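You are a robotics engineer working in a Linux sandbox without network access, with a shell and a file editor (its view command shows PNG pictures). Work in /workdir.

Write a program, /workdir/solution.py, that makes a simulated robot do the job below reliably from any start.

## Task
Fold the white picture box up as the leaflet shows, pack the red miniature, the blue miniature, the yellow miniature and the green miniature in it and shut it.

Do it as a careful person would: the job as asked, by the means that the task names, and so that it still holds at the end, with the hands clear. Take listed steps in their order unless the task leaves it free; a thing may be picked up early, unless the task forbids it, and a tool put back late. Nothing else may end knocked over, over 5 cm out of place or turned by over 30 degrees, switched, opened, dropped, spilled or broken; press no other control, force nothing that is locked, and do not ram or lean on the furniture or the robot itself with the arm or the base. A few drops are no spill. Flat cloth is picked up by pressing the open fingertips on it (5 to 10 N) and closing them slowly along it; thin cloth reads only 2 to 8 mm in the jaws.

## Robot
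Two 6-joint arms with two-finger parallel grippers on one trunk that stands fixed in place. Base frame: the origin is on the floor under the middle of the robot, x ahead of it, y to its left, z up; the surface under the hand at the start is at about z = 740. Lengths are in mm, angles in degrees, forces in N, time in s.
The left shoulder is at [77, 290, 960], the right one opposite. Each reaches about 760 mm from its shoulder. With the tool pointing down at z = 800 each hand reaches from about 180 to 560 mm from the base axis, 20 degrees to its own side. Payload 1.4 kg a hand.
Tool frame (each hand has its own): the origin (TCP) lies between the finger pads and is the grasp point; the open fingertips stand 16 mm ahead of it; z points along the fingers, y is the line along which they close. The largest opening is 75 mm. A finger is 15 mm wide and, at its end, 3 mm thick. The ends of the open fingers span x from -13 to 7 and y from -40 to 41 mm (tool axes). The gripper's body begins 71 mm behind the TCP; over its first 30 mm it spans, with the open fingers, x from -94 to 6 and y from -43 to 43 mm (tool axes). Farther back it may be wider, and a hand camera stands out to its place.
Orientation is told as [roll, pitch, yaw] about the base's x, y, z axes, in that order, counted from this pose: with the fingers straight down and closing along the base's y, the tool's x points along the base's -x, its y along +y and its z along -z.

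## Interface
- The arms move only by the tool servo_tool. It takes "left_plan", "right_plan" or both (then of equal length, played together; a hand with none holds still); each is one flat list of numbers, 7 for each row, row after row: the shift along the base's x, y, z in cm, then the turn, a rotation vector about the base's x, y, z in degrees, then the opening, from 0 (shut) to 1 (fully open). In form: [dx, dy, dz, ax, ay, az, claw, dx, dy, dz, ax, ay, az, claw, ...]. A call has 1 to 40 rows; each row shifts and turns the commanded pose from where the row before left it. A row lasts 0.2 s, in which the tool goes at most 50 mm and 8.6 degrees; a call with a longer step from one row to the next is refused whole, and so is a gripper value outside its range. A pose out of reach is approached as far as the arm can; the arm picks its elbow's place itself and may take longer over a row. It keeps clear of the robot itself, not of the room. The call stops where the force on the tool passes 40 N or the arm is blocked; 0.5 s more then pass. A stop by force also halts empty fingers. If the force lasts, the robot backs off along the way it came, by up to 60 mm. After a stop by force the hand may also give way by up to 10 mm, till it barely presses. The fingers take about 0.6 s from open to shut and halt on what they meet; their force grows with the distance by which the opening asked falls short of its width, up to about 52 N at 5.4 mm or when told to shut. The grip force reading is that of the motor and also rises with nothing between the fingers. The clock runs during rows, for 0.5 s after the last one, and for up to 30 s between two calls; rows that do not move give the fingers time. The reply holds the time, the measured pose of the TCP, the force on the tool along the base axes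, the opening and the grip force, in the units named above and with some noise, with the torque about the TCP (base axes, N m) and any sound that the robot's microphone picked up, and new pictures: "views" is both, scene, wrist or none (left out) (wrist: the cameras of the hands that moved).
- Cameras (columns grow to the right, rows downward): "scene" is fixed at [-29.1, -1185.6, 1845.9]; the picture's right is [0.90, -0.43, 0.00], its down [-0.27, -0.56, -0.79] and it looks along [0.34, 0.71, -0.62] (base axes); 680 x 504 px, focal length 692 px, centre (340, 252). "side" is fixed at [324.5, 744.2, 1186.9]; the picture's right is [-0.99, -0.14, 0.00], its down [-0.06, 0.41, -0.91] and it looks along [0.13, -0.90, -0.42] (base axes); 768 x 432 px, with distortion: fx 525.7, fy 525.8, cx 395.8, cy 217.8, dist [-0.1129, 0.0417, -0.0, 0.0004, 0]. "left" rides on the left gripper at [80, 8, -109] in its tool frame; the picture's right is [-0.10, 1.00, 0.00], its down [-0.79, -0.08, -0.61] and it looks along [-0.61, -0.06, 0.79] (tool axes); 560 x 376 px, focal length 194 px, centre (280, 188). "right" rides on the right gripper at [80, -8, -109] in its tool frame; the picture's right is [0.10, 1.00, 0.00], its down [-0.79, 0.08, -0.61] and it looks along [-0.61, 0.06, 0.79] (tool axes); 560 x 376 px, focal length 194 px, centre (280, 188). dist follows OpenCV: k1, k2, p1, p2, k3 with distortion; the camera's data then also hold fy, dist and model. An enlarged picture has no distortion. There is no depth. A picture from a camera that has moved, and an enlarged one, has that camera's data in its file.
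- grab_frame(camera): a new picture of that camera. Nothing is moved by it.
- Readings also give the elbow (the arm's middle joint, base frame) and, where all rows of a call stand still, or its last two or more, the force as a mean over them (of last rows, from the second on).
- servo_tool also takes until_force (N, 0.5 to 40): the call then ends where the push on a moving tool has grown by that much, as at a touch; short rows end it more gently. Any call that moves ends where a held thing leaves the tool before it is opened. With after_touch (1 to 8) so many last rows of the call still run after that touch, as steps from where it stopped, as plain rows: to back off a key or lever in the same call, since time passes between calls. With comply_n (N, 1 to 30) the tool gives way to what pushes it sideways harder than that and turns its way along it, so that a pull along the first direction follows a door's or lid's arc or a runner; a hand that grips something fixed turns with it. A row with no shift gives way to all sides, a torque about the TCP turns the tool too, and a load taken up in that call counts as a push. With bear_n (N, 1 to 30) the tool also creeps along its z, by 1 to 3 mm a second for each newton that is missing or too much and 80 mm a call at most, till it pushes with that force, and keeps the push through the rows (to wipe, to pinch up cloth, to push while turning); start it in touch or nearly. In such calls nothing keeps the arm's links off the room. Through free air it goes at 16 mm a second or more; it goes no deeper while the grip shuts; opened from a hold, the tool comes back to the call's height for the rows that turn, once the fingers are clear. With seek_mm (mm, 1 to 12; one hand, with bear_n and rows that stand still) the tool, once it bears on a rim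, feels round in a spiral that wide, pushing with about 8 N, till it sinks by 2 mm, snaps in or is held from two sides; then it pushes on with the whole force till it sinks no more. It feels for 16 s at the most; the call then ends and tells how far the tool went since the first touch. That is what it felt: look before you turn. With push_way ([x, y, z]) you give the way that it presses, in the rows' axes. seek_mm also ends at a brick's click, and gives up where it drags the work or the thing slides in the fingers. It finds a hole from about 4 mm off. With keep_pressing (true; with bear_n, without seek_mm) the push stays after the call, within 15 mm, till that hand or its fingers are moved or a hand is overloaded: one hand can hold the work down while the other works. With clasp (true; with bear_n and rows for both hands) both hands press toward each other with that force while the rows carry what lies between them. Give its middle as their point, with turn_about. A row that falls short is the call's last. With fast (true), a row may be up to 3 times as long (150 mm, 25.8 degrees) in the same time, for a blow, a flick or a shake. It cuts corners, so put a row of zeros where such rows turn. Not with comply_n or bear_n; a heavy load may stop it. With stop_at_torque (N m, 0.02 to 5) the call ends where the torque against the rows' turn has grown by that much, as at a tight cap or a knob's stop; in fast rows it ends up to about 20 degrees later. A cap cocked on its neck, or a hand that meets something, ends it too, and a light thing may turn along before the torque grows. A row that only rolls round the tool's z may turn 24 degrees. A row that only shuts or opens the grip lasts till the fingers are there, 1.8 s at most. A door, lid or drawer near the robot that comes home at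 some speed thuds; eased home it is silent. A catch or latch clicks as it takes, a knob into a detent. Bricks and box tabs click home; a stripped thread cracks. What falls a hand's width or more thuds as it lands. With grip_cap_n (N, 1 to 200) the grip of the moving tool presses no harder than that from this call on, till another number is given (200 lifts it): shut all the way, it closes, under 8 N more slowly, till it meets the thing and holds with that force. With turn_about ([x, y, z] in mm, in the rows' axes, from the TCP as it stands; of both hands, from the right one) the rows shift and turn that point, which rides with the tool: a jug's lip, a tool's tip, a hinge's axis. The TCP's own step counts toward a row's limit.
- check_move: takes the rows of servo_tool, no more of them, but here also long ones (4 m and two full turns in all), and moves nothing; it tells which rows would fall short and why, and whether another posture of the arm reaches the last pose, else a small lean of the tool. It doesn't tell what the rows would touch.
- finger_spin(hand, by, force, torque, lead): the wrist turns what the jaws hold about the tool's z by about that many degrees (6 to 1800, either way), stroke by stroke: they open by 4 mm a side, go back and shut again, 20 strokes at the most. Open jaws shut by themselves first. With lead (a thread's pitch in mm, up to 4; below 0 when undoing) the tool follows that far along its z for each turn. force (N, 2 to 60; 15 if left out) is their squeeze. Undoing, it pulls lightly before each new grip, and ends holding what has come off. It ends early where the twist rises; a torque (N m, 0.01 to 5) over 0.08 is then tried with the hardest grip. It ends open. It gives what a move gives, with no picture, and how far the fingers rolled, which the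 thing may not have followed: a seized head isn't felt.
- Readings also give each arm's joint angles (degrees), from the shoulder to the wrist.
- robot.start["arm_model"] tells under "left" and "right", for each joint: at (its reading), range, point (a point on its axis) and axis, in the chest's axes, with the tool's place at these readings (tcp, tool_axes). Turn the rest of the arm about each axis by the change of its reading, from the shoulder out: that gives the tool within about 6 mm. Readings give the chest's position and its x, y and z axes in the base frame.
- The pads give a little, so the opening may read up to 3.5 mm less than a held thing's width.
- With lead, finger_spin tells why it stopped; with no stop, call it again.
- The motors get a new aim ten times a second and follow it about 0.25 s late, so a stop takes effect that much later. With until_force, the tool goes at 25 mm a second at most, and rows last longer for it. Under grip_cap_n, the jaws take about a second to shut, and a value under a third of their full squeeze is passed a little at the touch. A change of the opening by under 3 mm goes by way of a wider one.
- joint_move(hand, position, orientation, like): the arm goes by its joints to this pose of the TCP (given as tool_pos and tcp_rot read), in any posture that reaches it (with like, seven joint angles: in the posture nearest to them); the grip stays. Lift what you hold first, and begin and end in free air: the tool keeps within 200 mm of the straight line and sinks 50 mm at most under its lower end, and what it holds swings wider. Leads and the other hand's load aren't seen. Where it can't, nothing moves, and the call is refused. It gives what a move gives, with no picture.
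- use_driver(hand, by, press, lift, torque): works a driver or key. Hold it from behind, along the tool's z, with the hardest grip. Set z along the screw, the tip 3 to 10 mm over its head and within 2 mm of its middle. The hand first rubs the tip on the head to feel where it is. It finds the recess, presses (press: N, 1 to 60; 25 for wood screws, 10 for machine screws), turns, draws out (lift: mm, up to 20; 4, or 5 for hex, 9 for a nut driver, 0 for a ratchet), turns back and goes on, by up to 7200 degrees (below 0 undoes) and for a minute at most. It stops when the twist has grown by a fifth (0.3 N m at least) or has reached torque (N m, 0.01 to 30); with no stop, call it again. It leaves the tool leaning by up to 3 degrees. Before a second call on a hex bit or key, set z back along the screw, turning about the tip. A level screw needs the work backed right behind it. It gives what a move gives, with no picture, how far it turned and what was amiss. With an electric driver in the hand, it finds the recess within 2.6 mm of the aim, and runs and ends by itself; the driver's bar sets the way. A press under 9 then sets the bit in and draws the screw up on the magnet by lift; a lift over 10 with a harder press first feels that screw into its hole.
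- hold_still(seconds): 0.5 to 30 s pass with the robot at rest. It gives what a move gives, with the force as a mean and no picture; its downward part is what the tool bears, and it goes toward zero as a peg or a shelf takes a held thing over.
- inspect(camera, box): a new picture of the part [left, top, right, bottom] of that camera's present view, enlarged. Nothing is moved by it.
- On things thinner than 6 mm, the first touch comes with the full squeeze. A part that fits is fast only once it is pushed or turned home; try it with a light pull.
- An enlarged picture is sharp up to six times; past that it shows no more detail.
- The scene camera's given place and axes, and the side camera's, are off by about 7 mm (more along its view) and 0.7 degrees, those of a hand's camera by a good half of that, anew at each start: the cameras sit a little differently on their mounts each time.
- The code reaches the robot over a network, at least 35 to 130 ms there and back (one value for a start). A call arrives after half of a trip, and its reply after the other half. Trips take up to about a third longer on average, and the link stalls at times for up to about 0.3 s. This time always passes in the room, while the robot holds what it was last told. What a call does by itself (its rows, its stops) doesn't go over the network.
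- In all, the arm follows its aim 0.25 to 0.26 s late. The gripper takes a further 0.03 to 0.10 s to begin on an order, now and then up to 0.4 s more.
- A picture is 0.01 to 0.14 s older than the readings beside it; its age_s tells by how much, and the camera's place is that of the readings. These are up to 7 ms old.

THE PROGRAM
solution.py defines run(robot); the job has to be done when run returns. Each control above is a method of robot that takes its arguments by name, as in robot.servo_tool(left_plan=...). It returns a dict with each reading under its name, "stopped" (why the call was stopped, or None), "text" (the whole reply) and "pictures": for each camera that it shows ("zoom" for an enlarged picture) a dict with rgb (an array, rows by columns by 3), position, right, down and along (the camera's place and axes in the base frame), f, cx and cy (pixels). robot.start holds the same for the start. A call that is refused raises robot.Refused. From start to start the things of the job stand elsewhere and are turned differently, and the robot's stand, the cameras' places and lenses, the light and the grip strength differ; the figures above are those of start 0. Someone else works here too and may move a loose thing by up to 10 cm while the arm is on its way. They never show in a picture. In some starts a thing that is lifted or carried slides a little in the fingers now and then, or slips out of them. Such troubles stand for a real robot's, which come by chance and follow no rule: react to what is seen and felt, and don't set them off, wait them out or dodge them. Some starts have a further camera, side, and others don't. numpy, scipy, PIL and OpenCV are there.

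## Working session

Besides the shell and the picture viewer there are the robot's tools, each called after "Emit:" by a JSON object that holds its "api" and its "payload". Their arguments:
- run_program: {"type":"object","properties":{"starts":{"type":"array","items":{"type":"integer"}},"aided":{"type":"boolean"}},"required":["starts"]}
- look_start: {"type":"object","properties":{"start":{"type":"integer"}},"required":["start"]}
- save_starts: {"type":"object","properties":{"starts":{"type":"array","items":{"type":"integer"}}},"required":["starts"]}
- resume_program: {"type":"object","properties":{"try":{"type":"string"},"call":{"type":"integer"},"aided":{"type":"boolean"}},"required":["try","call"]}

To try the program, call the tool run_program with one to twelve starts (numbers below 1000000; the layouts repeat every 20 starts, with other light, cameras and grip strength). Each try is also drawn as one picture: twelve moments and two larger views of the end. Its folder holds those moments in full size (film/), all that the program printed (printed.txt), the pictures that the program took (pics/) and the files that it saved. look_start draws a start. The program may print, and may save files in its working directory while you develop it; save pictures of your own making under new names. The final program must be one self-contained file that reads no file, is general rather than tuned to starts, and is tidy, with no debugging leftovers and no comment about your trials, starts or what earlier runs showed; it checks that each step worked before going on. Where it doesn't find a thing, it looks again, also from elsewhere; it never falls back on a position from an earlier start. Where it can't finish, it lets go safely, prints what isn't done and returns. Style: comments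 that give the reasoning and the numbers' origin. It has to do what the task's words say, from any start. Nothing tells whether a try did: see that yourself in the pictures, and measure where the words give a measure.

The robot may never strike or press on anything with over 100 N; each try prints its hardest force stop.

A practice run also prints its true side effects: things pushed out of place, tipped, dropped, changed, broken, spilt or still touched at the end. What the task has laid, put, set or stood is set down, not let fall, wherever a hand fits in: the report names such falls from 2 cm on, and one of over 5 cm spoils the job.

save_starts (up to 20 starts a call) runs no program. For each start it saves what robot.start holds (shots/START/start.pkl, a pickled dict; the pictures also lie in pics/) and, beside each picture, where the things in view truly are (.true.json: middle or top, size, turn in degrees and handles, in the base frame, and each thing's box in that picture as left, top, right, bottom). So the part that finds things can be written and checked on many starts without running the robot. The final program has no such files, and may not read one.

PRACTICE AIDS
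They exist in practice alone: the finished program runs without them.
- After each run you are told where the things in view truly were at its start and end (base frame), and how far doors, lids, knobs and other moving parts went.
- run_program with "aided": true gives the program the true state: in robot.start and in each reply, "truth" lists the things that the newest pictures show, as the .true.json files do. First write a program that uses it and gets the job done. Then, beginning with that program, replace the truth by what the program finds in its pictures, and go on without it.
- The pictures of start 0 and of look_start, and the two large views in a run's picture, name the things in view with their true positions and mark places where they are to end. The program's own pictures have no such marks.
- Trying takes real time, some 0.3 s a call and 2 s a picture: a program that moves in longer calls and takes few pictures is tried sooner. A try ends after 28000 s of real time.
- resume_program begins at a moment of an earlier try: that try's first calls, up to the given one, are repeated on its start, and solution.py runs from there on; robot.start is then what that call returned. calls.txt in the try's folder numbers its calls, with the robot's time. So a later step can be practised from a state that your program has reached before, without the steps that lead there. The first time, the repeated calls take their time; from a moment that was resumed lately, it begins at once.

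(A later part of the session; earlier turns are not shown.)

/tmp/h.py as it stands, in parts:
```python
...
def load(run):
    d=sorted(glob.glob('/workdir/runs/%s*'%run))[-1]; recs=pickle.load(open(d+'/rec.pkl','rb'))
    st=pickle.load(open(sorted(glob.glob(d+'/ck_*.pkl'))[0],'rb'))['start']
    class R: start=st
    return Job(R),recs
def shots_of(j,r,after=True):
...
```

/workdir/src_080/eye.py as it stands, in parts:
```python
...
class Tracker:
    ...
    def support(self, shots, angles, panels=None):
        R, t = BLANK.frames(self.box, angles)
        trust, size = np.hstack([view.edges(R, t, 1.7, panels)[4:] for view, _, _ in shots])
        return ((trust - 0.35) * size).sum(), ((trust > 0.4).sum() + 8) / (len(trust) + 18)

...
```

```bash
cd /workdir; cat src/box.py src/eye.py src/find.py
```

```text
TABLE = 740.0
CARD = 2.8


def mirrored(half):
    return half + [(-x, y) for x, y in half[::-1]]


def flipped(outline, side):
    return [(side * x, y) for x, y in outline]


def blank_panels():
    panels = [('base', None, (0, 0), (0, 1), mirrored([(91.5, -96.5), (91.5, 96.5)])),
              ('front', 'base', (0, 96.5), (0, 1), mirrored([(92.5, 96.5), (92.5, 135.7)])),
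              ('top', 'front', (0, 135.7), (0, 1), mirrored([(88.3, 135.7), (88.3, 142.6)])),
              ('inner', 'top', (0, 142.6), (0, 1),
               mirrored([(88.3, 142.6), (85.5, 179), (67.5, 179), (65.5, 182), (34.5, 182), (32.5, 179)])),
              ('back', 'base', (0, -96.5), (0, -1), mirrored([(91.5, -135.5), (91.5, -96.5)])),
              ('lid', 'back', (0, -135.5), (0, -1), mirrored([(87.5, -318.4), (87.5, -135.5)])),
              ('flap', 'lid', (0, -318.4), (0, -1), mirrored([(70.5, -351), (82, -318.4)]))]
    for side, mark in ((1, '+'), (-1, '-')):
        panels += [
            ('side' + mark, 'base', (side * 91.5, 0), (side, 0),
             flipped([(91.5, -93.5), (130.5, -93.5), (130.5, 93.5), (91.5, 93.5)], side)),
            ('ear' + mark, 'side' + mark, (0, 93.5), (0, 1),
             flipped([(94.5, 93.5), (128.5, 93.5), (128.5, 123.5), (118.5, 143.5), (94.5, 143.5)], side)),
            ('heel' + mark, 'side' + mark, (0, -93.5), (0, -1),
             flipped([(94.5, -93.5), (128.5, -93.5), (128.5, -120), (118.5, -140), (94.5, -140)], side)),
            ('wing' + mark, 'lid', (side * 87.5, 0), (side, 0),
             flipped([(87.5, -142), (95, -144.2), (103, -150.8), (111, -161.5), (118, -176), (118, -302),
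                      (87.5, -313)], side))]
    return panels


class Blank:
    def __init__(self):
        panels = blank_panels()
        self.names = [p[0] for p in panels]
        self.parent = [self.names.index(p[1]) if p[1] else -1 for p in panels]
        self.pivot = np.array([[*p[2], CARD / 2] for p in panels])
        self.axis = np.array([[p[3][1], -p[3][0], 0] for p in panels], float)
        self.outline = []
        for p in panels:
            o = np.array(p[4], float)
            self.outline.append(o if cv2.contourArea(o.astype(np.float32), True) > 0 else o[::-1])
        self.moves = np.eye(len(panels), dtype=bool)
        for i, parent in enumerate(self.parent):
            if parent >= 0:
                self.moves[i] |= self.moves[parent]
        self.moves[:, 0] = False
        rims = [(i, o) for i, o in enumerate(self.outline)]
        rims += [(0, vec((x - 18, 87.7), (x - 18, 92.3), (x + 18, 92.3), (x + 18, 87.7))) for x in (-50, 50)]
        owner, spot, along = [], [], []
        for i, o in rims:
            for a, b in zip(o, np.roll(o, -1, 0)):
                n = max(1, round(np.linalg.norm(b - a) / 4))
                way = (b - a) / np.linalg.norm(b - a)
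                for s in (np.arange(n) + 0.5) / n:
                    beyond = a + (b - a) * s + vec(way[1], -way[0]) * 1.2
                    if not any(self.covers(k, beyond[None])[0] for k in range(len(panels)) if k != i):
                        owner.append(i), spot.append(a + (b - a) * s), along.append([*way, 0])
        self.cut = len(owner)
        self.hinge = []
        for i, o in list(enumerate(self.outline))[1:]:
            axis = self.axis[i, :2]
            run = o @ axis
            root = run[np.argsort((o - self.pivot[i, :2]) @ (-axis[1], axis[0]))[:2]]
            for s in np.arange(root.min() + 3, root.max(), 6):
                owner.append(self.parent[i]), spot.append(self.pivot[i, :2] + axis * s), along.append([*axis, 0])
                self.hinge.append(i)
        self.owner, self.spot, self.along = np.array(owner), np.array(spot), np.array(along)
        self.dots = []
        for i, o in enumerate(self.outline):
            low, high = o.min(0) + 0.1, o.max(0) - 0.1
            x, y = np.meshgrid(*[np.linspace(a, b, int((b - a) / 18) + 2) for a, b in zip(low, high)])
            dots = np.c_[x.ravel(), y.ravel(), np.full(x.size, CARD / 2)]
            self.dots.append(dots[self.covers(i, dots[:, :2])])

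    def covers(self, i, xy):
        a = self.outline[i]
        b = np.roll(a, -1, 0)
        x, y = xy[:, :1], xy[:, 1:2]
        crosses = (a[:, 1] > y) != (b[:, 1] > y)
        at = a[:, 0] + (y - a[:, 1]) * (b[:, 0] - a[:, 0]) / (b[:, 1] - a[:, 1] + 1e-9)
        return (crosses & (x < at)).sum(1) % 2 == 1

    def frames(self, pose, angles):
        R, t = np.empty((len(self.names), 3, 3)), np.empty((len(self.names), 3))
        R[0], t[0] = turn(0, 0, pose[3]), pose[:3]
        for i in range(1, len(self.names)):
            k = self.parent[i]
            R[i] = R[k] @ turn(self.axis[i] * angles[i])
            t[i] = t[k] + (R[k] - R[i]) @ self.pivot[i]
        return R, t

    def corners(self, R, t):
        return [np.c_[o, np.full(len(o), CARD / 2)] @ R[i].T + t[i] for i, o in enumerate(self.outline)]

    def rim(self, R, t, eye):
        inside = np.einsum('kji,kj->ki', R, eye - t)[:, 2] > CARD / 2
        o, cut = self.owner, np.arange(len(self.owner)) < self.cut
        points = np.einsum('nij,nj->ni', R[o], np.c_[self.spot, np.full(len(o), CARD / 2)]) + t[o]
        along = np.einsum('nij,nj->ni', R[o], self.along)
        band = np.where(cut, (np.cross(along, R[o, :, 2]) * (eye - points)).sum(1), 0)
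        face = np.where(inside[o], 1, -1)[:, None]
        points[cut] += (R[o, :, 2] * face)[cut] * CARD / 2
        a, b = R[o[~cut], :, 2], R[self.hinge, :, 2]
        bend = (a * b).sum(1)
        valley = inside[o[~cut]] & inside[self.hinge]
        points[~cut] += (a + b) * np.where(valley, 1 / np.maximum(1 + bend, 0.5), -0.8)[:, None] * CARD / 2
        return points, along * face, band, np.r_[cut[cut], bend < 0.85]

    def hidden(self, R, t, eye, points, owner):
        out = np.zeros(len(points), bool)
        for i in range(len(self.names)):
            a, b = R[i].T @ (eye - t[i]), (points - t[i]) @ R[i]
            s = (CARD / 2 - a[2]) / (b[:, 2] - a[2] + 1e-9)
            some = (s > 0) & (s < 1) & (owner != i) & ~out
            out[some] = self.covers(i, a[:2] + (b[some, :2] - a[:2]) * s[some, None])
        return out


BLANK = Blank()


class View:
    def __init__(self, picture, tint=(0, 0)):
        self.rgb, self.tint = picture['rgb'], tint
        self.eye = np.array(picture['position'], float)
        self.R = Rotation.from_matrix(np.c_[picture['right'], picture['down'], picture['along']]).as_matrix()
        self.f, self.centre = picture['f'], vec(picture['cx'] - 0.5, picture['cy'] - 0.5)
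        self.smooth = cv2.GaussianBlur(self.rgb.astype(np.float32), (0, 0), 0.7)
        self.free = np.ones(self.rgb.shape[:2], np.uint8)

    def project(self, points):
        c = (np.asarray(points) - self.eye) @ self.R
        return c[..., :2] / np.maximum(c[..., 2:], 1e-3) * self.f + self.centre

    def chroma(self):
        level = np.log(self.smooth + 8)
        return level[..., ::2] - level[..., 1:2] - self.tint

    def sample(self, image, uv):
        uv = np.clip(uv, -10, 10000).astype(np.float32)
        return cv2.remap(image, uv[..., 0], uv[..., 1], cv2.INTER_LINEAR, borderMode=cv2.BORDER_REPLICATE)

    def shows(self, uv):
        h, w = self.free.shape
        ok = (uv > 2).all(1) & (uv[:, 0] < w - 3) & (uv[:, 1] < h - 3)
        ok[ok] = self.free[uv[ok, 1].astype(int), uv[ok, 0].astype(int)] > 0
        return ok

    def edges(self, R, t, sigma, panels=None):
        points, along, band, sharp = BLANK.rim(R, t, self.eye)
        uv = self.project(points)
        cut = np.arange(len(uv)) < BLANK.cut
        keep = np.flatnonzero(self.shows(uv) & sharp & (True if panels is None else panels[BLANK.owner]))
        keep = keep[~BLANK.hidden(R, t, self.eye, points[keep], np.where(cut, BLANK.owner, -1)[keep])]
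        if not len(keep):
            return keep, np.zeros((0, 3)), np.zeros((0, 3)), np.zeros(0), np.zeros(0), np.zeros(0)
        points, uv = points[keep], uv[keep]
        run = self.project(points + along[keep]) - uv
        length = np.linalg.norm(run, axis=1)
        out = np.c_[-run[:, 1], run[:, 0]] / length[:, None]
        reach = int(2.5 * sigma + 3) * 2
        steps = np.arange(-reach - 4, reach + 5) / 2
        line = self.sample(self.smooth, uv[:, None] + out[:, None] * steps[:, None])
        fall = line[:, 2:-6] - line[:, 6:-2]
        level = np.maximum(line[:, :-8], line[:, 8:]).mean(2) + 15
        wide = band[keep] * CARD * self.f / ((points - self.eye) ** 2).sum(1) > 0.8
        drop = np.sqrt((fall ** 2).mean(2))
        flat = cut[keep] & (points[:, 2] < TABLE + 9)
        drop[flat] = fall[flat, :, 0]
        drop[wide] = fall[wide, :, 2]
        peak = (drop >= np.roll(drop, 1, 1)) & (drop > np.roll(drop, -1, 1))
        peak[:, [0, -1]] = False
        bend = np.minimum(np.roll(drop, 1, 1) + np.roll(drop, -1, 1) - 2 * drop, -1e-3)
        place = steps[4:-4] - np.clip((np.roll(drop, -1, 1) - np.roll(drop, 1, 1)) / (2 * bend), -.5, .5) / 2
        strength = np.clip((drop / level - 0.05) / 0.12, 0, 1) * peak
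        weight = strength * np.exp(-0.5 * (place / sigma) ** 2)
        total = weight.sum(1)
        miss = (weight * place).sum(1) / (total + 1e-9)
        c = (points - self.eye) @ self.R
        slope = np.c_[out, -(out * c[:, :2]).sum(1) / c[:, 2]] * (self.f / c[:, 2:]) @ self.R.T
        return keep, points, slope, miss, total / (total + 0.3), np.minimum(1, length * 2)


FINGER_OUTLINE = vec((-18, 37.5, 0), (-6, 37.5, 15), (6, 37.5, 14), (6, 40, 13), (6, 42, -2))
GOOD, POOR = 0.72, 0.5
LOCAL = vec(0.12, 0.2, 0.25, 0.25, 0.25, 0.2)


def hand_parts(opening):
    parts = []
    for side in (1, -1):
        y = opening / 2
        parts.append(vec((6, y, 16), (-6, y, 16), (6, y + 3, 16), (-6, y + 3, 16), (6, y + 9, -15), (-30, y + 9, -15),
                         (6, y, -15), (-30, y, -15)) * vec(1, side, 1))
        parts.append(vec((6, y + 9, -15), (-30, y + 9, -15), (6, y, -15), (-30, y, -15), (6, y + 30, -60),
                         (-95, y + 30, -62), (6, y, -62), (-95, y, -62)) * vec(1, side, 1))
    wide = max(45, opening / 2 + 32)
    parts.append(np.array([(x, y, z) for x in (8, -95) for y in (wide, -wide) for z in (-58, -100)], float))
    return parts


def tube(a, b, radius):
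    return np.array([end + radius * d for end in (a, b) for d in np.vstack([np.eye(3), -np.eye(3)]) * 1.3])


def dark_shift(views, outline):
    spots, outs = [], []
    for a, b in zip(outline, outline[1:]):
        n = int(np.linalg.norm(b - a)) + 1
        spots += [a + (b - a) * (i + 0.5) / n for i in range(n)]
        outs += [vec((b - a)[1], (a - b)[0]) / np.linalg.norm(b - a)] * n
    shifts = np.stack(np.meshgrid(*[np.arange(-12, 12.1, 0.2)] * 2), -1).reshape(-1, 2)
    score = 0
    for view in views:
        outside, inside = (view.sample(view.smooth[..., 1], shifts[:, None] + spots + way * np.array(outs))
                           for way in (1, -1))
        score += np.sqrt(np.maximum(outside - inside, 0)).sum(1)
    return shifts[np.argmax(score)]


class Tracker:
    def __init__(self, rig):
        self.rig = rig
        hand = [1.2, 1.2, 1.2, 2.5, 2.5, 2.5] + [0.3] * 12 + [*LOCAL] + [4.0] * 3 + [0.4] * 3
        self.P = np.diag(vec(18, 18, 3, 7, *[0.2] * 15, *hand, *hand) ** 2)
        self.x = np.zeros(len(self.P))
        self.box, self.angles = self.x[:4], self.x[4:19]
        self.first, self.seen_at, self.mount = {}, {}, {}
        for k, arm in enumerate((rig.left, rig.right)):
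            self.first[arm] = 19 + 30 * k
            self.seen_at[arm] = arm.q
            p, R = arm.reading()
            view = View(rig.reply['pictures'][arm.name])
            self.mount[arm] = R.T @ (view.eye - p), R.T @ view.R
            arm.error = lambda q, arm=arm: self.basis(arm, q) @ self.x[self.first[arm]:self.first[arm] + 24]

    def kinship(self, arm, q):
        return np.exp(-np.linalg.norm(q - self.seen_at[arm]) / 40)

    def basis(self, arm, q):
        a = np.radians(2 * q)
        return np.hstack([np.eye(6), np.diag(np.sin(a)), np.diag(np.cos(a)), np.eye(6) * self.kinship(arm, q)])

    def camera_in_tool(self, arm):
        off = self.x[self.first[arm] + 24:self.first[arm] + 30]
        return self.mount[arm][0] + off[:3], turn(off[3:]) @ self.mount[arm][1]

    def aim(self, view, arm, q):
        p, R, axes, points = arm.chain.frames(arm.true(q))
        eye, Rc = self.camera_in_tool(arm)
        view.eye, view.R = p + R @ eye, R @ Rc
        moves = np.zeros((6, len(self.x)))
        k = self.first[arm]
        moves[:, k:k + 24] = np.vstack([np.radians(np.cross(axes, view.eye - points).T), axes.T]) @ self.basis(arm, q)
        moves[:3, k + 24:k + 27] = moves[3:, k + 27:k + 30] = R
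        return moves

    def cover(self, view, arm):
        for other in self.first:
            p, R, _, joints = other.chain.frames(other.true(other.joints()))
            parts = [part @ R.T + p for part in hand_parts(other.opening())]
            if other is not arm:
                parts += [tube(p + R @ vec(-45, 0, -100), joints[4], 35), tube(joints[4], joints[3], 35),
                          tube(joints[3], joints[2], 35), tube(p + R @ vec(0, 0, -120), p + R @ vec(90, 0, -115), 20)]
            for part in parts:
                part = part[(part - view.eye) @ view.R[:, 2] > 5]
                if len(part) > 2:
                    uv = np.clip(view.project(part), -5000, 5000).astype(np.int32)
                    cv2.fillConvexPoly(view.free, cv2.convexHull(uv), 0)
        view.free = cv2.erode(view.free, np.ones((9, 9), np.uint8))

    def forget(self, index, sd, value=None):
        self.P[index, :] = self.P[:, index] = 0
        self.P[index, index] = sd ** 2
        if value is not None:
            self.x[index] = value

    def expect(self, sd, **angles):
        for name, value in angles.items():
            self.forget(4 + BLANK.names.index(name), sd, value)

    def relocate(self, x, y, yaw):
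        for index, sd, value in ((0, 18, x), (1, 18, y), (3, 7, yaw)):
            self.forget(index, sd, value)

    def loosen(self, mm, degrees):
        self.P[[0, 1, 3], [0, 1, 3]] += vec(mm, mm, degrees) ** 2
        hinges = 4 + np.flatnonzero(self.doubts() < 2)
        self.P[hinges, hinges] += 0.7 ** 2

    def frames(self):
        return BLANK.frames(self.box, self.angles)

    def take(self, arm, view):
        q = arm.joints()
        local = np.arange(18, 24) + self.first[arm]
        keep = 0.9 * self.kinship(arm, q)
        self.x[local] *= keep
        self.P[local, :] *= keep
        self.P[:, local] *= keep
        self.P[local, local] += (1 - keep ** 2) * LOCAL ** 2
        self.seen_at[arm] = q
        self.aim(view, arm, q)
        self.cover(view, arm)
        return view, arm, q

    def doubts(self):
        return np.sqrt(np.diag(self.P)[4:19])

    def equations(self, shot, R, t, sigma, panels):
        view = shot[0]
        camera = self.aim(*shot)
        keep, points, slope, miss, trust, size = view.edges(R, t, sigma, panels)
        J = -np.c_[slope, np.radians(np.cross(points - view.eye, slope))] @ camera
        J[:, :3] = slope
        J[:, 3] = np.radians(np.cross(points - t[0], slope)[:, 2])
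        axes, pivots = np.einsum('kij,kj->ki', R, BLANK.axis), np.einsum('kij,kj->ki', R, BLANK.pivot) + t
        lever = np.cross(points[:, None] - pivots, slope[:, None])
        J[:, 4:19] = np.radians((lever * axes).sum(2)) * BLANK.moves[BLANK.owner[keep]]
        return J, miss, trust * size

    def anneal(self, shots, before, prior, widest, panels=None):
        for sigma in [s for s in (14, 10, 7, 5, 3.5, 2.5, 1.7, 1.2, 0.8) if s <= widest for _ in range(2)]:
            R, t = self.frames()
            J, miss, trust = (np.concatenate(v) for v in zip(*[self.equations(s, R, t, sigma, panels) for s in shots]))
            weighted = J.T * trust / (1.5 * sigma) ** 2
            H = weighted @ J + prior
            self.x += np.linalg.solve(H, weighted @ miss - prior @ (self.x - before))
        for shot in shots:
            self.aim(*shot)
        return np.linalg.inv(H)

    def support(self, shots, angles, panels=None):
        R, t = BLANK.frames(self.box, angles)
        trust, size = np.hstack([view.edges(R, t, 1.7, panels)[4:] for view, _, _ in shots])
        return ((trust - 0.35) * size).sum(), ((trust > 0.4).sum() + 8) / (len(trust) + 18)

    def scan(self, shots, unsure, widely):
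        beam = [(0.0, self.angles.copy())]
        for i, doubt in zip(np.flatnonzero(unsure), self.doubts()[unsure]):
            later = unsure & BLANK.moves[:, i] & (np.arange(len(unsure)) > i)
            panels = BLANK.moves[:, i] & ~BLANK.moves[:, later].any(1)
            out = np.cross(UP, BLANK.axis[i])[:2]
            reach = np.abs((BLANK.spot[panels[BLANK.owner]] - BLANK.pivot[i, :2]) @ out).max()
            span = 120 if widely and doubt > 9 else 3 * doubt
            offs = np.arange(-span, span, np.degrees(2.5 / max(reach, 20)))
            tries = []
            for score, angles in beam:
                for off in offs[np.abs(angles[i] + offs - 45) < 80]:
                    bent = angles.copy()
                    bent[i] += off
                    support = self.support(shots, bent, panels)[0]
                    if abs(off) <= 3 * doubt or support > 10:
                        tries.append((score + support - min((off / doubt) ** 2, 6), bent))
            beam = sorted(tries, key=lambda entry: -entry[0])[:8 if later.any() else 1]
        self.angles[:] = beam[0][1]

    def fit(self, shots):
        before, prior = self.x.copy(), np.linalg.inv(self.P)
        unsure = self.doubts() > 4
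        loose = BLANK.moves[:, unsure].any(1)
        strays = before + np.random.default_rng(0).normal(size=(6, len(before))) @ np.linalg.cholesky(self.P).T
        fits = []
        for self.x[:], widest in [(before, 7), (before, 14), *((x, 7) for x in strays)]:
            P = self.anneal(shots, before, prior, widest, ~loose)
            score, share = self.support(shots, self.angles, ~loose)
            fits.append((score - (self.x - before) @ prior @ (self.x - before) / 2, share, self.x.copy(), P))
            _, share, x, P = max(fits, key=lambda fit: fit[0])
            if len(fits) > 1 and share > GOOD:
                break
        self.x[:] = x
        for widely in (False, True)[:int(unsure.any()) + int(self.doubts().max() > 9)]:
            self.x[:] = x
            self.scan(shots, unsure, widely)
            centre = np.where(np.isin(np.arange(len(x)), 4 + np.flatnonzero(unsure)), self.x, before)
            P = self.anneal(shots, centre, prior, 2.5)
            if min(self.support(shots, self.angles, BLANK.moves[:, i])[1] for i in np.flatnonzero(unsure)) > POOR + 0.1:
                break
        return *self.support(shots, self.angles), self.x.copy(), P

    def see_fingers(self, arm, views):
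        view = copy.copy(views[0])
        k = self.first[arm] + 24
        for side in (1, -1):
            outline = FINGER_OUTLINE * vec(1, side, 1)
            view.eye, view.R = self.camera_in_tool(arm)
            apex, guess = outline[2], view.project(outline[2])
            miss = dark_shift(views, view.project(outline)[::side])
            slope = np.array([view.project(apex + d) - guess for d in np.eye(3)]).T
            J = np.zeros((2, len(self.x)))
            J[:, k:k + 6] = -np.c_[slope, np.radians(np.cross(apex - view.eye, slope))]
            gain = self.P @ J.T @ np.linalg.inv(J @ self.P @ J.T + 0.3 ** 2 * np.eye(2))
            self.x += gain @ miss
            self.P -= gain @ J @ self.P


CHROMA = {'red': vec(0.96, 0.01), 'blue': vec(-0.19, 0.6), 'yellow': vec(0.22, -0.72), 'green': vec(-0.43, -0.27)}
MINI = vec(70, 50, 16)
BOARD_TOP = TABLE + 6


def table_tint(view):
    uv = view.project(np.array([(x, y, TABLE) for x in range(240, 680, 12) for y in range(-450, 500, 12)]))
    columns, rows = uv[view.shows(uv)].astype(int).T
    chroma = view.chroma()[rows, columns][view.smooth[rows, columns, 1] > 50]
    return np.median(chroma[chroma[:, 0] < np.percentile(chroma[:, 0], 45)], 0)


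def table_edge(views):
    xs = np.arange(130, 330, 5)
    ground = np.array([(x, y, TABLE) for x in xs for y in range(-450, 450, 5)], float)
    green = np.zeros(len(ground))
    for view in views:
        uv = view.project(ground)
        seen = view.shows(uv)
        columns, rows = uv[seen].astype(int).T
        chroma, level = view.chroma()[rows, columns], view.smooth[rows, columns, 1]
        bare = (chroma < 0.08).all(1) & (level > 55)
        green[seen] += np.where(bare, 1, np.where(level < 130, -1, 0))
    return xs[np.argmin(np.cumsum(green.reshape(len(xs), -1).sum(1)))]


def card_votes(view):
    return np.where(view.smooth[..., 1] < 70, -0.2, np.where(view.chroma() @ (0.9, 0.45) > 0.085, 1, -1)) * view.free


def colour_votes(view, colour):
    own = CHROMA[colour] / (CHROMA[colour] @ CHROMA[colour])
    along, across = view.chroma() @ own, view.chroma() @ (-own[1], own[0])
    match = (along > 0.5) & (np.abs(across) < 0.45 * along)
    return (cv2.morphologyEx(match.astype(np.uint8), cv2.MORPH_CLOSE, np.ones((5, 5), np.uint8)) * 2.0 - 1) * view.free


def silhouette(view, solids, shrink=1):
    inside = np.zeros(view.free[::shrink, ::shrink].shape, np.uint8)
    for corners in solids:
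        if ((corners - view.eye) @ view.R[:, 2]).min() > 10:
            cv2.fillConvexPoly(inside, cv2.convexHull((view.project(corners) * 16 / shrink).astype(np.int32)), 1, shift=4)
    return inside > 0


def climb(score, pose, step):
    best = score(pose)
    for _ in range(4):
        moves = [way * sign for way in np.diag(step) for sign in (1, -1)]
        while True:
            value, k = max((score(pose + move), k) for k, move in enumerate(moves))
            if value <= best:
                break
            best, pose = value, pose + moves[k]
        step = step / 2
    return best, pose


def find_box(views, angles, around, spread):
    panels = [p for p in BLANK.corners(*BLANK.frames(vec(0, 0, 0, 0), angles)) if np.ptp(p, axis=0).max() > 100]
    cards = [card_votes(view)[::3, ::3] * (np.linalg.norm(view.eye - (*around[:2], TABLE)) / view.f) ** 2 for view in views]

    def score(pose):
        heading = turn(0, 0, pose[2])
        solids = [p @ heading.T + (*pose[:2], TABLE) for p in panels]
        return sum(card[silhouette(view, solids, 3)].sum() for view, card in zip(views, cards))
    step = vec(30, 30, 12)
    grid = np.stack(np.meshgrid(*[np.arange(-(s // d), s // d + 1) * d for s, d in zip(spread, step)]), -1)
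    likely = sorted(grid.reshape(-1, 3) + around, key=score)[-4:]
    return max((climb(score, pose, step / 2) for pose in likely), key=lambda found: found[0])[1]


def mini_corners(pose):
    corners = np.array([(x, y, z) for x in (-.5, .5) for y in (-.5, .5) for z in (0, 1)]) * MINI
    return corners @ turn(0, 0, pose[3]).T + pose[:3]


def find_mini(view, colour, frames, floor=BOARD_TOP):
    votes = colour_votes(view, colour)
    _, _, stats, middles = cv2.connectedComponentsWithStats((votes > 0).astype(np.uint8))

    def outline(pose):
        return silhouette(view, [mini_corners(vec(*pose[:2], floor, pose[2]))])
    for k in 1 + np.argsort(-stats[1:, cv2.CC_STAT_AREA])[:6]:
        ray = view.R @ vec(*(middles[k] - view.centre) / view.f, 1)
        middle = view.eye + ray * (floor + 12 - view.eye[2]) / min(ray[2], -0.01)
        if not (200 < middle[0] < 780 and abs(middle[1]) < 550):
            continue
        screens = [corners for corners, R in zip(BLANK.corners(*frames), frames[0])
                   if ((view.eye - corners[0]) @ R[:, 2]) * ((middle - corners[0]) @ R[:, 2]) < 0]
        clear = ~silhouette(view, screens) & (view.free > 0)
        vote = np.where(clear, votes, np.maximum(votes, 0))
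        size = outline((*middle[:2], 0))
        if not 0.25 * size.sum() < stats[k, cv2.CC_STAT_AREA] < 1.7 * size.sum():
            continue
        best, pose = max((climb(lambda pose: vote[outline(pose)].sum(), vec(*middle[:2], yaw), vec(4, 4, 8))
                          for yaw in (0, -45, 45, 90)), key=lambda found: found[0])
        if best > 0.4 * max((outline(pose) & clear).sum(), 0.65 * size.sum()):
            return vec(*pose[:2], floor, (pose[2] + 90) % 180 - 90)
    return None
```

```bash
cd /workdir; cat src/dev.py; cat sum; cat lg
```

```text
import pickle,builtins,os,traceback
DRY=os.getcwd().startswith('/tmp/dry')
NOTES=True; MAXBAD=5; import time
LOG=open('log.txt','w')
def log(*a): builtins.print(*a,file=LOG,flush=True)
def f1(v,f='%.1f'): return '('+' '.join(f%x for x in np.ravel(v))+')'
TN={'left side':'side+','right side':'side-','left front ear':'ear+','right front ear':'ear-','left back ear':'heel+','right back ear':'heel-','front wall':'front','wall top':'top','inner wall':'inner','back wall':'back','lid':'lid','left lid wing':'wing+','right lid wing':'wing-','lid flap':'flap'}
def tr(r): return {t['name'].replace('white picture box','').strip():t for t in r.get('truth',[])}
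def tangs(r): return {TN[k]:v['now'] for k,v in tr(r).items() if 'now' in v and k in TN}
def save(n,rgb): cv2.imwrite(n+'.jpg',rgb[...,::-1],[cv2.IMWRITE_JPEG_QUALITY,92])
def draw(v,R,t):
    im=v.rgb.copy(); keep,P,sl,miss,w,_=v.edges(R,t,1)
    for u,ww in zip(v.project(P),w): cv2.circle(im,tuple(int(x) for x in np.round(u)),1,(255,0,0) if ww<.4 else (0,0,255),-1)
    return im
class Spy:
    def __init__(s,robot,start,n): s.r,s.start,s.n,s.Refused=robot,start,n,robot.Refused; s.fresh={}; s.truth={}; s.box=None; s.things={}
    def __getattr__(s,k):
        def call(**a):
            r=getattr(s.r,k)(**a); s.n+=1; s.truth.update(tangs(r)); s.fresh.update(tangs(r)); s.things.update(tr(r))
            if '' in tr(r): t=tr(r)['']; s.box=vec(*t['centre'],(t['yaw']+360)%360-180,t['tilt'])
            for l in r['text'].split('\n'):
                if l and not l.startswith(('time','left_','right_','chest','left joints','right joints','stops so far')) and k in('servo_tool','hold_still') and not DRY: log('  >>',s.n,l.replace('stopped in ','').replace('; the commanded pose is now the measured one','').replace('out of reach, approached as far as the arm can','OOR')[:130])
            return r
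        return call
class Dev(Job):
    n=0; rec=[]
    def local(s,P): return s.heading().T@(P-s.box[:3])
    def look(s,*arms):
        if DRY: s.eye.P[range(4,19),range(4,19)]=1; return [View(s.robot.start['pictures'][a.name]) for a in arms]
        s.robot.fresh={}
        return Job.look(s,*arms)
    def looked(s,shots,fits):
        e=s.eye
        if fits is None:
            s.before=e.x.copy(),e.P.copy(),[e.seen_at[a] for a in(s.left,s.right)]
            return
        T=s.robot.fresh; bad={k:s.angle(k)-v for k,v in T.items() if abs(s.angle(k)-v)>4.5}
        off=s.box[[0,1,3]]-s.robot.box[[0,1,3]]; jump=s.off is None or np.abs(off-s.off).max()>4; s.off=off
        s.rec.append(dict(shots=[(v.rgb,v.free,a.name,qq,a.slip.copy(),v.f,v.centre) for v,a,qq in shots],before=s.before,x=e.x.copy(),truth=dict(T),box=s.robot.box,things=dict(s.robot.things),n=s.n,tints=s.tints))
        for v,a,_ in shots: save('v%03d'%s.n,draw(v,*e.frames())); s.n+=1
        new={k:v for k,v in T.items() if abs(v-s.last.get(k,0))>3.5}; s.last.update(new)
        log('v%03d'%(s.n-1),'#%d'%s.robot.n,''.join(a.name[0] for _,a,_ in shots),'/'.join('%.2f'%f[1] for f in fits),f1(s.box[[0,1,3]],'%.0f'),('off'+f1(off,'%.0f'))*int(jump),' '.join('%s=%.0f'%kv for kv in new.items()),'ERR '*bool(bad)+' '.join('%s%+.0f'%kv for kv in bad.items()))
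    def tmini(s,colour):
        t=s.robot.things[colour+' miniature']; return vec(*t['centre'][:2],t['centre'][2]-8,t['yaw']%180-90)
    def find_mini(s,view,colour,floor=BOARD_TOP):
        if DRY: return None if floor!=BOARD_TOP else vec(*s.place(*s.packed[colour][:2],3),0) if colour in s.packed else s.tmini(colour)
        p=Job.find_mini(s,view,colour,floor); builtins.print(' '+colour[0]+('-' if p is None else f1((p-s.tmini(colour))[[0,1,3]]-(*s.off[:2],0),'%.0f')),end='',file=LOG); return p
    def calibrate(s):
        Job.calibrate(s)
        if DRY: s.outset=float(np.clip(s.tmini('blue')[0]-594,0,25))
        log('outset',s.outset)
    def shut(s):
        try: Job.shut(s)
        except Trouble:
            if not DRY: raise
    def chose(s,arm,tilt,p): log('  PICK',arm.name,tilt,f1(p[:2],'%.0f'))
    def in_hand(s,off): log(' in hand',f1(off,'%.0f'))
    def stowed(s,colour):
        if DRY: return
        s.robot.inspect(camera='side',box=[20,20,660,420])
        t=s.tmini(colour); b=s.robot.box
        log('     in box',f1(turn(0,0,-b[3])@(t[:3]-vec(*b[:2],740)),'%.0f'),'%.0f'%(t[3]-b[3]))
    def troubled(s,e):
        log('TROUBLE #%d'%s.robot.n,repr(e),[f.name for f in traceback.extract_tb(e.__traceback__)[1:5]]); s.bad=getattr(s,'bad',0)+1
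        pickle.dump(s.state(),open('ck_t%d.pkl'%s.robot.n,'wb'))
        if s.bad>MAXBAD: raise RuntimeError('enough')
    def note(s,name,arm=None,cam='side'):
        arm=arm or s.left
        s.robot.fresh={}; R=s.rig.reply
        if name and NOTES: s.robot.inspect(camera=cam,box=[20,20,660,420])
        p,Rr=arm.pose(); gp,gR=arm.goal()
        log('   ',' '.join('%s=%.0f%s'%(n,s.robot.truth.get(n,-99),'?'*(n not in s.robot.fresh)) for n in name.split()),'o%.1f g%.0f'%(arm.opening(),arm.grip()),'e',f1(s.heading().T@(p+Rr@SHUT_TIP-gp-gR@SHUT_TIP),'%.0f'),'F',f1(R[arm.name+'_force'],'%.0f'))
    def routed(s,route,path):
        if route.most<0: log('ROUTE',route.arm.name,'%.0f'%route.most,len(path),[f.line[:60] for f in traceback.extract_stack()[-5:-2]][-2:])
    def trace(s,arm,force=0): DRY or builtins.print(' F'+f1(arm.force(),'%.0f') if force else ' %s%.0f/g%.0f'%(arm.name[0],arm.opening(),arm.grip()),file=LOG,end='')
    def probe(s,hand,tag=''): s.note(hand.name,hand.arm)
    def shot(s,cam='scene',at=(0,0,20),w=110):
        if DRY: return
        if cam in('left','right'): box=[100,20,460,300]
        else:
            u=View(s.robot.start['pictures'][cam]).project(s.place(*at)); box=[int(max(0,u[0]-w)),int(max(0,u[1]-w*.7)),int(u[0]+w),int(u[1]+w*.7)]
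        r=s.robot.inspect(camera=cam,box=box); save('v%03d'%s.n,r['pictures']['zoom']['rgb']); log('v%03d'%s.n,'zoom',cam); s.n+=1
    def state(s):
        e=s.eye
        return dict(start=s.robot.start,n=s.robot.n,truth=s.robot.truth,tbox=s.robot.box,things=s.robot.things,reply={k:v for k,v in s.rig.reply.items() if k!='pictures'},x=e.x,P=e.P,seen=[e.seen_at[a] for a in(s.left,s.right)],
            arms=[{k:getattr(a,k) for k in('command','q','push','claw','slip','rows')} for a in(s.left,s.right)],job={k:v for k,v in s.__dict__.items() if k not in('robot','rig','left','right','arms','eye','box','n','last','before')})
    def restore(s,c):
        e=s.eye; e.x[:]=c['x']; e.P[:]=c['P']; s.rig.reply=c['reply']; s.robot.truth,s.robot.box,s.robot.things=c['truth'],c['tbox'],c['things']; s.__dict__.update(c['job'])
        for a,q,d in zip((s.left,s.right),c['seen'],c['arms']): e.seen_at[a]=q; a.__dict__.update(d)
WORST={}; GAP=45; JOB=[]
def planned(rig,arm,q,aim):
    if not DRY: return
    o=rig.left if arm is rig.right else rig.right; b=arm.chain.balls(q,arm.claw); c=arm.chain.balls(aim,arm.claw)[:20]; c=c[c[:,2]-c[:,3]<880]
    where=tuple(f.name for f in traceback.extract_stack() if f.filename.endswith('solution.py') and f.name not in('planned','add','to','swing','run','travel','rise','route','attempt','gather','<lambda>'))
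    card=np.vstack([d@R.T+t for d,R,t in zip(BLANK.dots,*JOB[0].eye.frames())]); card=np.c_[card,np.zeros(len(card))]
    for k,v,lim in(('armcard',gap(b[12:],card),5),('gap',gap(b,o.chain.balls(o.q,o.claw)),GAP),('stand',(c[:,0]-c[:,3]).min(initial=999),160),('limit',min(arm.chain.room(q),arm.chain.room(aim)),0.6)):
        if v<lim and v<WORST.get((k,arm.name,where),999): WORST[k,arm.name,where]=v
Rig.planned=planned
def run(robot):
    c=pickle.load(open(RESUME,'rb')) if RESUME else None; t0=time.time()
    if DRY and c: robot.r.update(c['reply'])
    spy=Spy(robot,c['start'] if c else robot.start,c['n'] if c else 0); s=Dev(spy); s.off=None; s.last={}; JOB.append(s)
    spy.things.update(tr(spy.start))
    if c: s.restore(c); s.bad=0; s.rig.clicks=0
    try:
        for step in TODO or STEPS:
            log('==',step,'#%d'%spy.n,time.strftime('%H:%M:%S'),'t=%.0f'%s.rig.reply['time']); pickle.dump(s.state(),open('ck_%s.pkl'%step,'wb'))
            if not s.attempt(getattr(s,step)): log('GAVE UP'); break
        pickle.dump(s.state(),open('ck_end.pkl','wb'))
    except Exception as e: log('CRASH',repr(e)); [log('  at',f.name,f.line[:90]) for f in traceback.extract_tb(e.__traceback__)[-3:]]
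    for k,v in WORST.items(): log('WARN',k,'%.0f'%v)
    log('== end #%d'%spy.n,time.strftime('%H:%M:%S')); pickle.dump(s.rec,open('rec.pkl','wb'))
#!/usr/bin/env python3
import sys,glob,re,pickle,os
for d in sorted(glob.glob('/workdir/runs/%s_start*'%sys.argv[1]),key=lambda d:int(d.split('start')[-1])):
    try: L=open(d+'/log.txt').read()
    except: print(d,'no log'); continue
    st=re.findall(r'== (\w+) #\d+ \S+ t=(\d+)',L); n=d.split('start')[-1]
    print(n,'last',st[-1],'|',' '.join('%s%d'%(a[0].replace('fold_','')[:5],int(b[1])-int(a[1])) for a,b in zip(st[3:],st[4:])),'| stops',len(re.findall('limit at|blocked',L)),'OOR',L.count('OOR'),'ERR',L.count('ERR'))
    tr=re.findall(r"(?:TROUBLE (#\d+)|CRASH) \w+\((.{0,60}?)\)",L)
    if tr: print('    ','; '.join(a+b for a,b in tr)[:330])
#!/bin/bash
# ./lg START [from-regex [to-regex]]  (first range only)
cd /workdir; awk -v a="${2:-.}" -v b="${3:-NEVER}" 'on&&$0~b{print;exit} $0~a{on=1} on' $(./last $1)/log.txt | sed 's/the held thing left the tool/HL/; s/ (left hand)/L/; s/ (right hand)/R/; s/  */ /g' | grep -v -E '^ >> [0-9]+ row [0-9]+[LR]: HL|^v[0-9]+ #[0-9]+ [lr]+ 0.[7-9][0-9] \([-0-9 ]*\) $' | cut -c1-${W:-200}
```

```bash
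cd /workdir; W=220 ./lg 107 'fold_ears' 'raise_lid' | head -60; cat /tmp/h.py; cat /tmp/ed.py
```

```text
== fold_ears #269 12:09:50 t=412
v052 #272 r 0.78 (375 5 1) off(5 -8 -1) ERR heel++8 side+-10
v053 #275 l 0.91 (374 6 1) ERR heel++6
v054 #282 l 0.80 (373 4 0) ear+=55 ERR ear++36 heel++5
v055 #284 l 0.82 (378 4 0) off(6 -7 -2) ERR heel++5
v056 #291 l 0.84 (377 3 0) ear-=90 ERR heel++5
v057 #295 l 0.87 (380 3 0) side-=76 ERR ear++36
v058 #298 r 0.92 (380 3 0) ERR ear++36
v059 #305 r 0.90 (381 2 0) heel+=89 side+=82 ERR ear++36
v060 #307 r 0.80 (381 3 -0) ERR ear++36
v061 #314 r 0.81 (381 2 -0) heel-=91 ERR ear++35
== fold_front #315 12:13:01 t=544
v062 #318 l 0.83 (379 1 -0) ERR ear++36
v063 #324 l 0.83 (364 2 -0) ERR ear++37
v064 #327 l 0.83 (365 2 -0) ERR ear++37
 side+=93 o2.3 g54 e (-4 2 -1) F (5 -2 9)
v066 #336 lr 0.85 (363 7 -0) ERR ear++37
 >> 340 right hand OOR: row 10 (row 10: the arm would meet the robot's body; short by 16.0 mm and 3.0 degrees)
v067 #341 r 0.75 (362 4 -0) top=4 front=7 ERR ear++37
 front=36 top=10 inner=8 ear+=62 ear-=90 side+=85? side-=78 o0.0 g41 e (1 1 -1) F (3 4 -3)
 front=71 top=7 inner=6 ear+=82 ear-=90 side+=85? side-=92 o0.0 g41 e (-2 -1 1) F (3 4 -3)
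 front=85 top=7 inner=6 ear+=87 ear-=90 side+=85? side-=92 o0.0 g41 e (-2 0 -0) F (3 4 -2)
 front=91 top=38 inner=35 ear+=99 ear-=90 side+=76 side-=92 o0.0 g41 e (-3 0 -2) F (-6 6 8)
 front=91 top=37 inner=43 ear+=97 ear-=90 side+=76 side-=92 o17.9 g0 e (-1 -1 -4) F (-1 -1 3)
 front=90 top=43 inner=49 ear+=96 ear-=90 side+=78 side-=86 o17.9 g0 e (-1 4 -0) F (0 -3 21)
 front=85 top=46 inner=57 ear+=89 ear-=90 side+=79 side-=81 o33.5 g1 e (1 -3 -5) F (-3 3 5)
 front=88 top=38 inner=92 ear+=89 ear-=89 side+=82 side-=82 o27.3 g4 e (-0 0 -0) F (1 -0 2)
 front=89 top=40 inner=112 ear+=89 ear-=89 side+=85 side-=85 o18.3 g4 e (-1 -3 2) F (0 -2 12)
FORCED
 front=91 top=58 inner=122 o8.6 g34 e (2 3 -9) F (1 -2 4)
v068 #386 l 0.57/0.91 (364 3 -1) inner=71 top=27 front=52 ear+=84 side+=87 side-=81 ERR ear++6
v070 #390 lr 0.89 (366 2 -1) ERR inner-9 top+10
TROUBLE #390 Trouble('the tabs are not in their slots') ['fold_front']
v072 #394 lr 0.90 (366 2 -1) ERR inner-6 top+8
 side+=92 o2.3 g54 e (-1 1 -2) F (5 -2 8)
 front=51 top=27 inner=71 ear+=83 ear-=88 side+=86? side-=81 o74.9 g0 e (-3 1 -2) F (2 0 -2)
 front=77 top=27 inner=71 ear+=87 ear-=89 side+=84 side-=92 o74.9 g0 e (-3 -3 0) F (-1 2 -4)
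 front=90 top=27 inner=71 ear+=90 ear-=90 side+=84 side-=92 o74.9 g0 e (-3 -3 0) F (-5 6 1)
 front=89 top=27 inner=71 ear+=90 ear-=90 side+=84 side-=92 o43.3 g1 e (-2 -3 1) F (-1 1 4)
 front=89 top=28 inner=71 ear+=90 ear-=90 side+=84 side-=92 o34.7 g1 e (-2 -4 -4) F (-4 5 0)
 front=88 top=38 inner=99 ear+=89 ear-=90 side+=84 side-=92 o26.5 g6 e (-2 1 -4) F (-3 5 4)
 front=88 top=42 inner=108 ear+=89 ear-=90 side+=85 side-=92 o20.7 g2 e (-0 -0 0) F (1 -2 1)
 front=91 top=60 inner=120 ear+=90 ear-=90 side+=87 side-=87 o10.9 g54 e (4 -3 2) F (-4 6 13)
 front=91 top=61 inner=119 ear+=90 ear-=90 side+=87 side-=87 o12.1 g54 e (4 -1 2) F (-3 9 16)
 front=91 top=61 inner=119 ear+=90 ear-=90 side+=88 side-=87 o12.5 g54 e (2 -1 1) F (-3 8 19)
 >> 454 left hand OOR: row 3 (row 3: the arm would meet the other arm; short by 8.0 mm and 1.0 degrees)
v077 #462 l 0.37/0.32/0.40/0.35 (374 -16 -5) off(48 -2 49) front=91 inner=125 top=50 side-=89 ear+=90 back=11 ERR inner-22 top+26 back-9
TROUBLE #462 Trouble('the box is not to be seen') ['fold_front', 'seat', 'sight', 'look']
v079 #469 lr 0.26/0.26/0.31/0.72 (335 18 -49) off(9 -1 -1) inner=76 top=22 front=52 side-=81 ear+=84 ERR inner+30 top+58 front+43 ear++7
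v080 #472 l 0.51/0.92 (334 16 -49) ERR ear++7
v082 #476 lr 0.86 (333 14 -49) back=4 ERR ear++7
TROUBLE #476 Trouble('the tabs are not in their slots') ['fold_front']
v084 #480 lr 0.86 (334 14 -49) ERR inner-9 top+9 ear++8
TROUBLE #481 Unreachable('no posture for [444. -18. 809.]') ['fold_front', 'slide', 'carry', 'take_handle']
v086 #485 lr 0.87 (334 13 -49) ERR inner-8 top+9 ear++8
TROUBLE #486 Unreachable('no posture for [444. -18. 809.]') ['fold_front', 'slide', 'carry', 'take_handle']
v088 #490 lr 0.86 (334 13 -49) ERR inner-10 top+12 ear++8
TROUBLE #491 Unreachable('no posture for [444. -18. 809.]') ['fold_front', 'slide', 'carry', 'take_handle']
CRASH RuntimeError('enough')
 at run if not s.attempt(getattr(s,step)): log('GAVE UP'); break
import pickle,sys,os,numpy as np,runpy
os.makedirs('/tmp/dry',exist_ok=True); os.chdir('/tmp/dry')
src=''.join(open('/workdir/src/%s.py'%n).read() for n in('arm','box','eye','find','job'))
exec(src)
np.set_printoptions(precision=1,suppress=True,linewidth=160)
class Rb:
    def __init__(s,n=4): s.start=pickle.load(open('/workdir/shots/%d/start.pkl'%n,'rb'))
def job(x=345,y=0,n=4):
    j=Job(Rb(n)); j.box[:]=x,y,740,0; return j
def cq(a): return a.chain.solve(*a.command,a.q)
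def cloud(R,t,names=None):
    P=[];N=[]
    for i,n in enumerate(BLANK.names):
        if names and n not in names: continue
        o=BLANK.outline[i]; lo,hi=o.min(0),o.max(0)
        g=np.array([(x,y) for x in np.linspace(lo[0]+.1,hi[0]-.1,int((hi[0]-lo[0])/4)+2) for y in np.linspace(lo[1]+.1,hi[1]-.1,int((hi[1]-lo[1])/4)+2)])
        g=g[BLANK.covers(i,g)]; P.append(np.c_[g,np.full(len(g),1.4)]@R[i].T+t[i]); N+=[n]*len(g)
    return np.vstack(P),np.array(N)
def near(balls,P,N,skip=()):
    d=np.linalg.norm(balls[:,None,:3]-P,axis=2)-balls[:,3:]
    d[list(skip)]=999
    i,k=np.unravel_index(d.argmin(),d.shape); return '%.0f(b%d,%s)'%(d[i,k],i,N[k])
def angs(**k): return np.array([k.get(n.replace('+','P').replace('-','M'),k.get(n.rstrip('+-'),0)) for n in BLANK.names],float)
import glob
def load(run):
    d=sorted(glob.glob('/workdir/runs/%s*'%run))[-1]; recs=pickle.load(open(d+'/rec.pkl','rb'))
    st=pickle.load(open(sorted(glob.glob(d+'/ck_*.pkl'))[0],'rb'))['start']
    class R: start=st
    return Job(R),recs
def shots_of(j,r,after=True):
    e=j.eye; e.x[:],e.P[:]=r['before'][:2]
    for a,q in zip((j.left,j.right),r['before'][2]): e.seen_at[a]=q
    if after: e.x[:]=r['x']
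    out=[]
    for rgb,free,name,q,slip,f,c in r['shots']:
        a=getattr(j,name); a.slip=slip; v=View(dict(rgb=rgb,position=[0,0,0],right=[1,0,0],down=[0,1,0],along=[0,0,1],f=f,cx=c[0]+.5,cy=c[1]+.5)); v.free=free; e.aim(v,a,q); out.append((v,a,q))
    return out

def sub(path,pairs):
    path='/workdir/src/'+path; s=open(path).read()
    for a,b in pairs:
        assert s.count(a)==1,(path,s.count(a),a[:70])
        s=s.replace(a,b)
    open(path,'w').write(s)
def between(path,a,b,new):
    path='/workdir/src/'+path; s=open(path).read(); i=s.index(a); k=s.index(b,i) if b else len(s)
    open(path,'w').write(s[:i]+new+s[k:])
```

```bash
cd /workdir; cat > /tmp/ear.py <<'E'
exec(open('/tmp/h.py').read())
j,recs=load('080_start107')
for r in recs:
    if r['n'] in (54,55,56,57,62,63,64,65):
        sh=shots_of(j,r); i=BLANK.names.index('ear+'); out=[]
        for a in range(20,125,6):
            b=j.eye.angles.copy(); b[i]=a; s,q=j.eye.support(sh,b,BLANK.moves[:,i]); out.append('%d:%.0f/%.1f'%(a,s,q))
        print(r['n'],'doubt %.0f'%np.sqrt(r['before'][1][4+i,4+i]),' '.join(out))
E
python3 /tmp/ear.py; ls runs | grep -E '^07[4-9]|^08' | wc -l
```

```text
54 doubt 10 20:-4/0.3 26:-5/0.3 32:-6/0.2 38:-4/0.3 44:-2/0.4 50:2/0.5 56:4/0.6 62:-2/0.4 68:-7/0.3 74:-7/0.3 80:-8/0.2 86:-6/0.3 92:-4/0.4 98:-4/0.3 104:-7/0.3 110:-6/0.3 116:-7/0.3 122:-8/0.2
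55 doubt 1 20:1/0.4 26:-0/0.4 32:1/0.4 38:1/0.4 44:3/0.5 50:2/0.5 56:4/0.6 62:1/0.5 68:-5/0.3 74:-6/0.3 80:-5/0.3 86:-3/0.4 92:-1/0.4 98:6/0.7 104:2/0.5 110:-4/0.3 116:-7/0.3 122:-8/0.3
56 doubt 1 20:-5/0.3 26:-5/0.3 32:-5/0.3 38:-2/0.3 44:0/0.4 50:4/0.6 56:4/0.6 62:2/0.6 68:-4/0.4 74:-6/0.3 80:-6/0.3 86:-4/0.4 92:-3/0.4 98:-2/0.4 104:2/0.5 110:-4/0.4 116:-7/0.3 122:-8/0.2
57 doubt 1 20:-5/0.3 26:-4/0.3 32:1/0.5 38:-4/0.3 44:-5/0.3 50:-3/0.3 56:3/0.6 62:4/0.6 68:2/0.5 74:1/0.5 80:1/0.5 86:1/0.5 92:0/0.5 98:0/0.5 104:-0/0.5 110:-0/0.5 116:-0/0.4 122:-0/0.4
62 doubt 1 20:-6/0.3 26:-8/0.2 32:-7/0.3 38:-6/0.3 44:-1/0.5 50:6/0.6 56:7/0.7 62:-2/0.4 68:-6/0.3 74:-7/0.3 80:-8/0.2 86:-8/0.2 92:-9/0.2 98:-8/0.2 104:-9/0.2 110:-9/0.2 116:-8/0.2 122:-10/0.2
63 doubt 1 20:-2/0.4 26:-2/0.4 32:-2/0.3 38:-2/0.3 44:-2/0.3 50:-1/0.4 56:3/0.6 62:1/0.5 68:-0/0.5 74:-3/0.3 80:-7/0.3 86:-5/0.3 92:-7/0.3 98:-8/0.2 104:-9/0.2 110:-8/0.2 116:-9/0.2 122:-8/0.2
64 doubt 1 20:-6/0.3 26:-7/0.2 32:-7/0.3 38:-6/0.3 44:-2/0.4 50:5/0.6 56:7/0.7 62:-2/0.4 68:-7/0.3 74:-7/0.3 80:-8/0.2 86:-8/0.3 92:-8/0.2 98:-8/0.3 104:-8/0.2 110:-9/0.2 116:-8/0.2 122:-9/0.2
65 doubt 1 20:2/0.5 26:3/0.6 32:5/0.6 38:6/0.6 44:7/0.6 50:7/0.6 56:7/0.6 62:6/0.6 68:6/0.6 74:4/0.6 80:1/0.5 86:-3/0.4 92:-5/0.3 98:-7/0.3 104:-8/0.3 110:-9/0.3 116:-10/0.2 122:-10/0.3
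53
```

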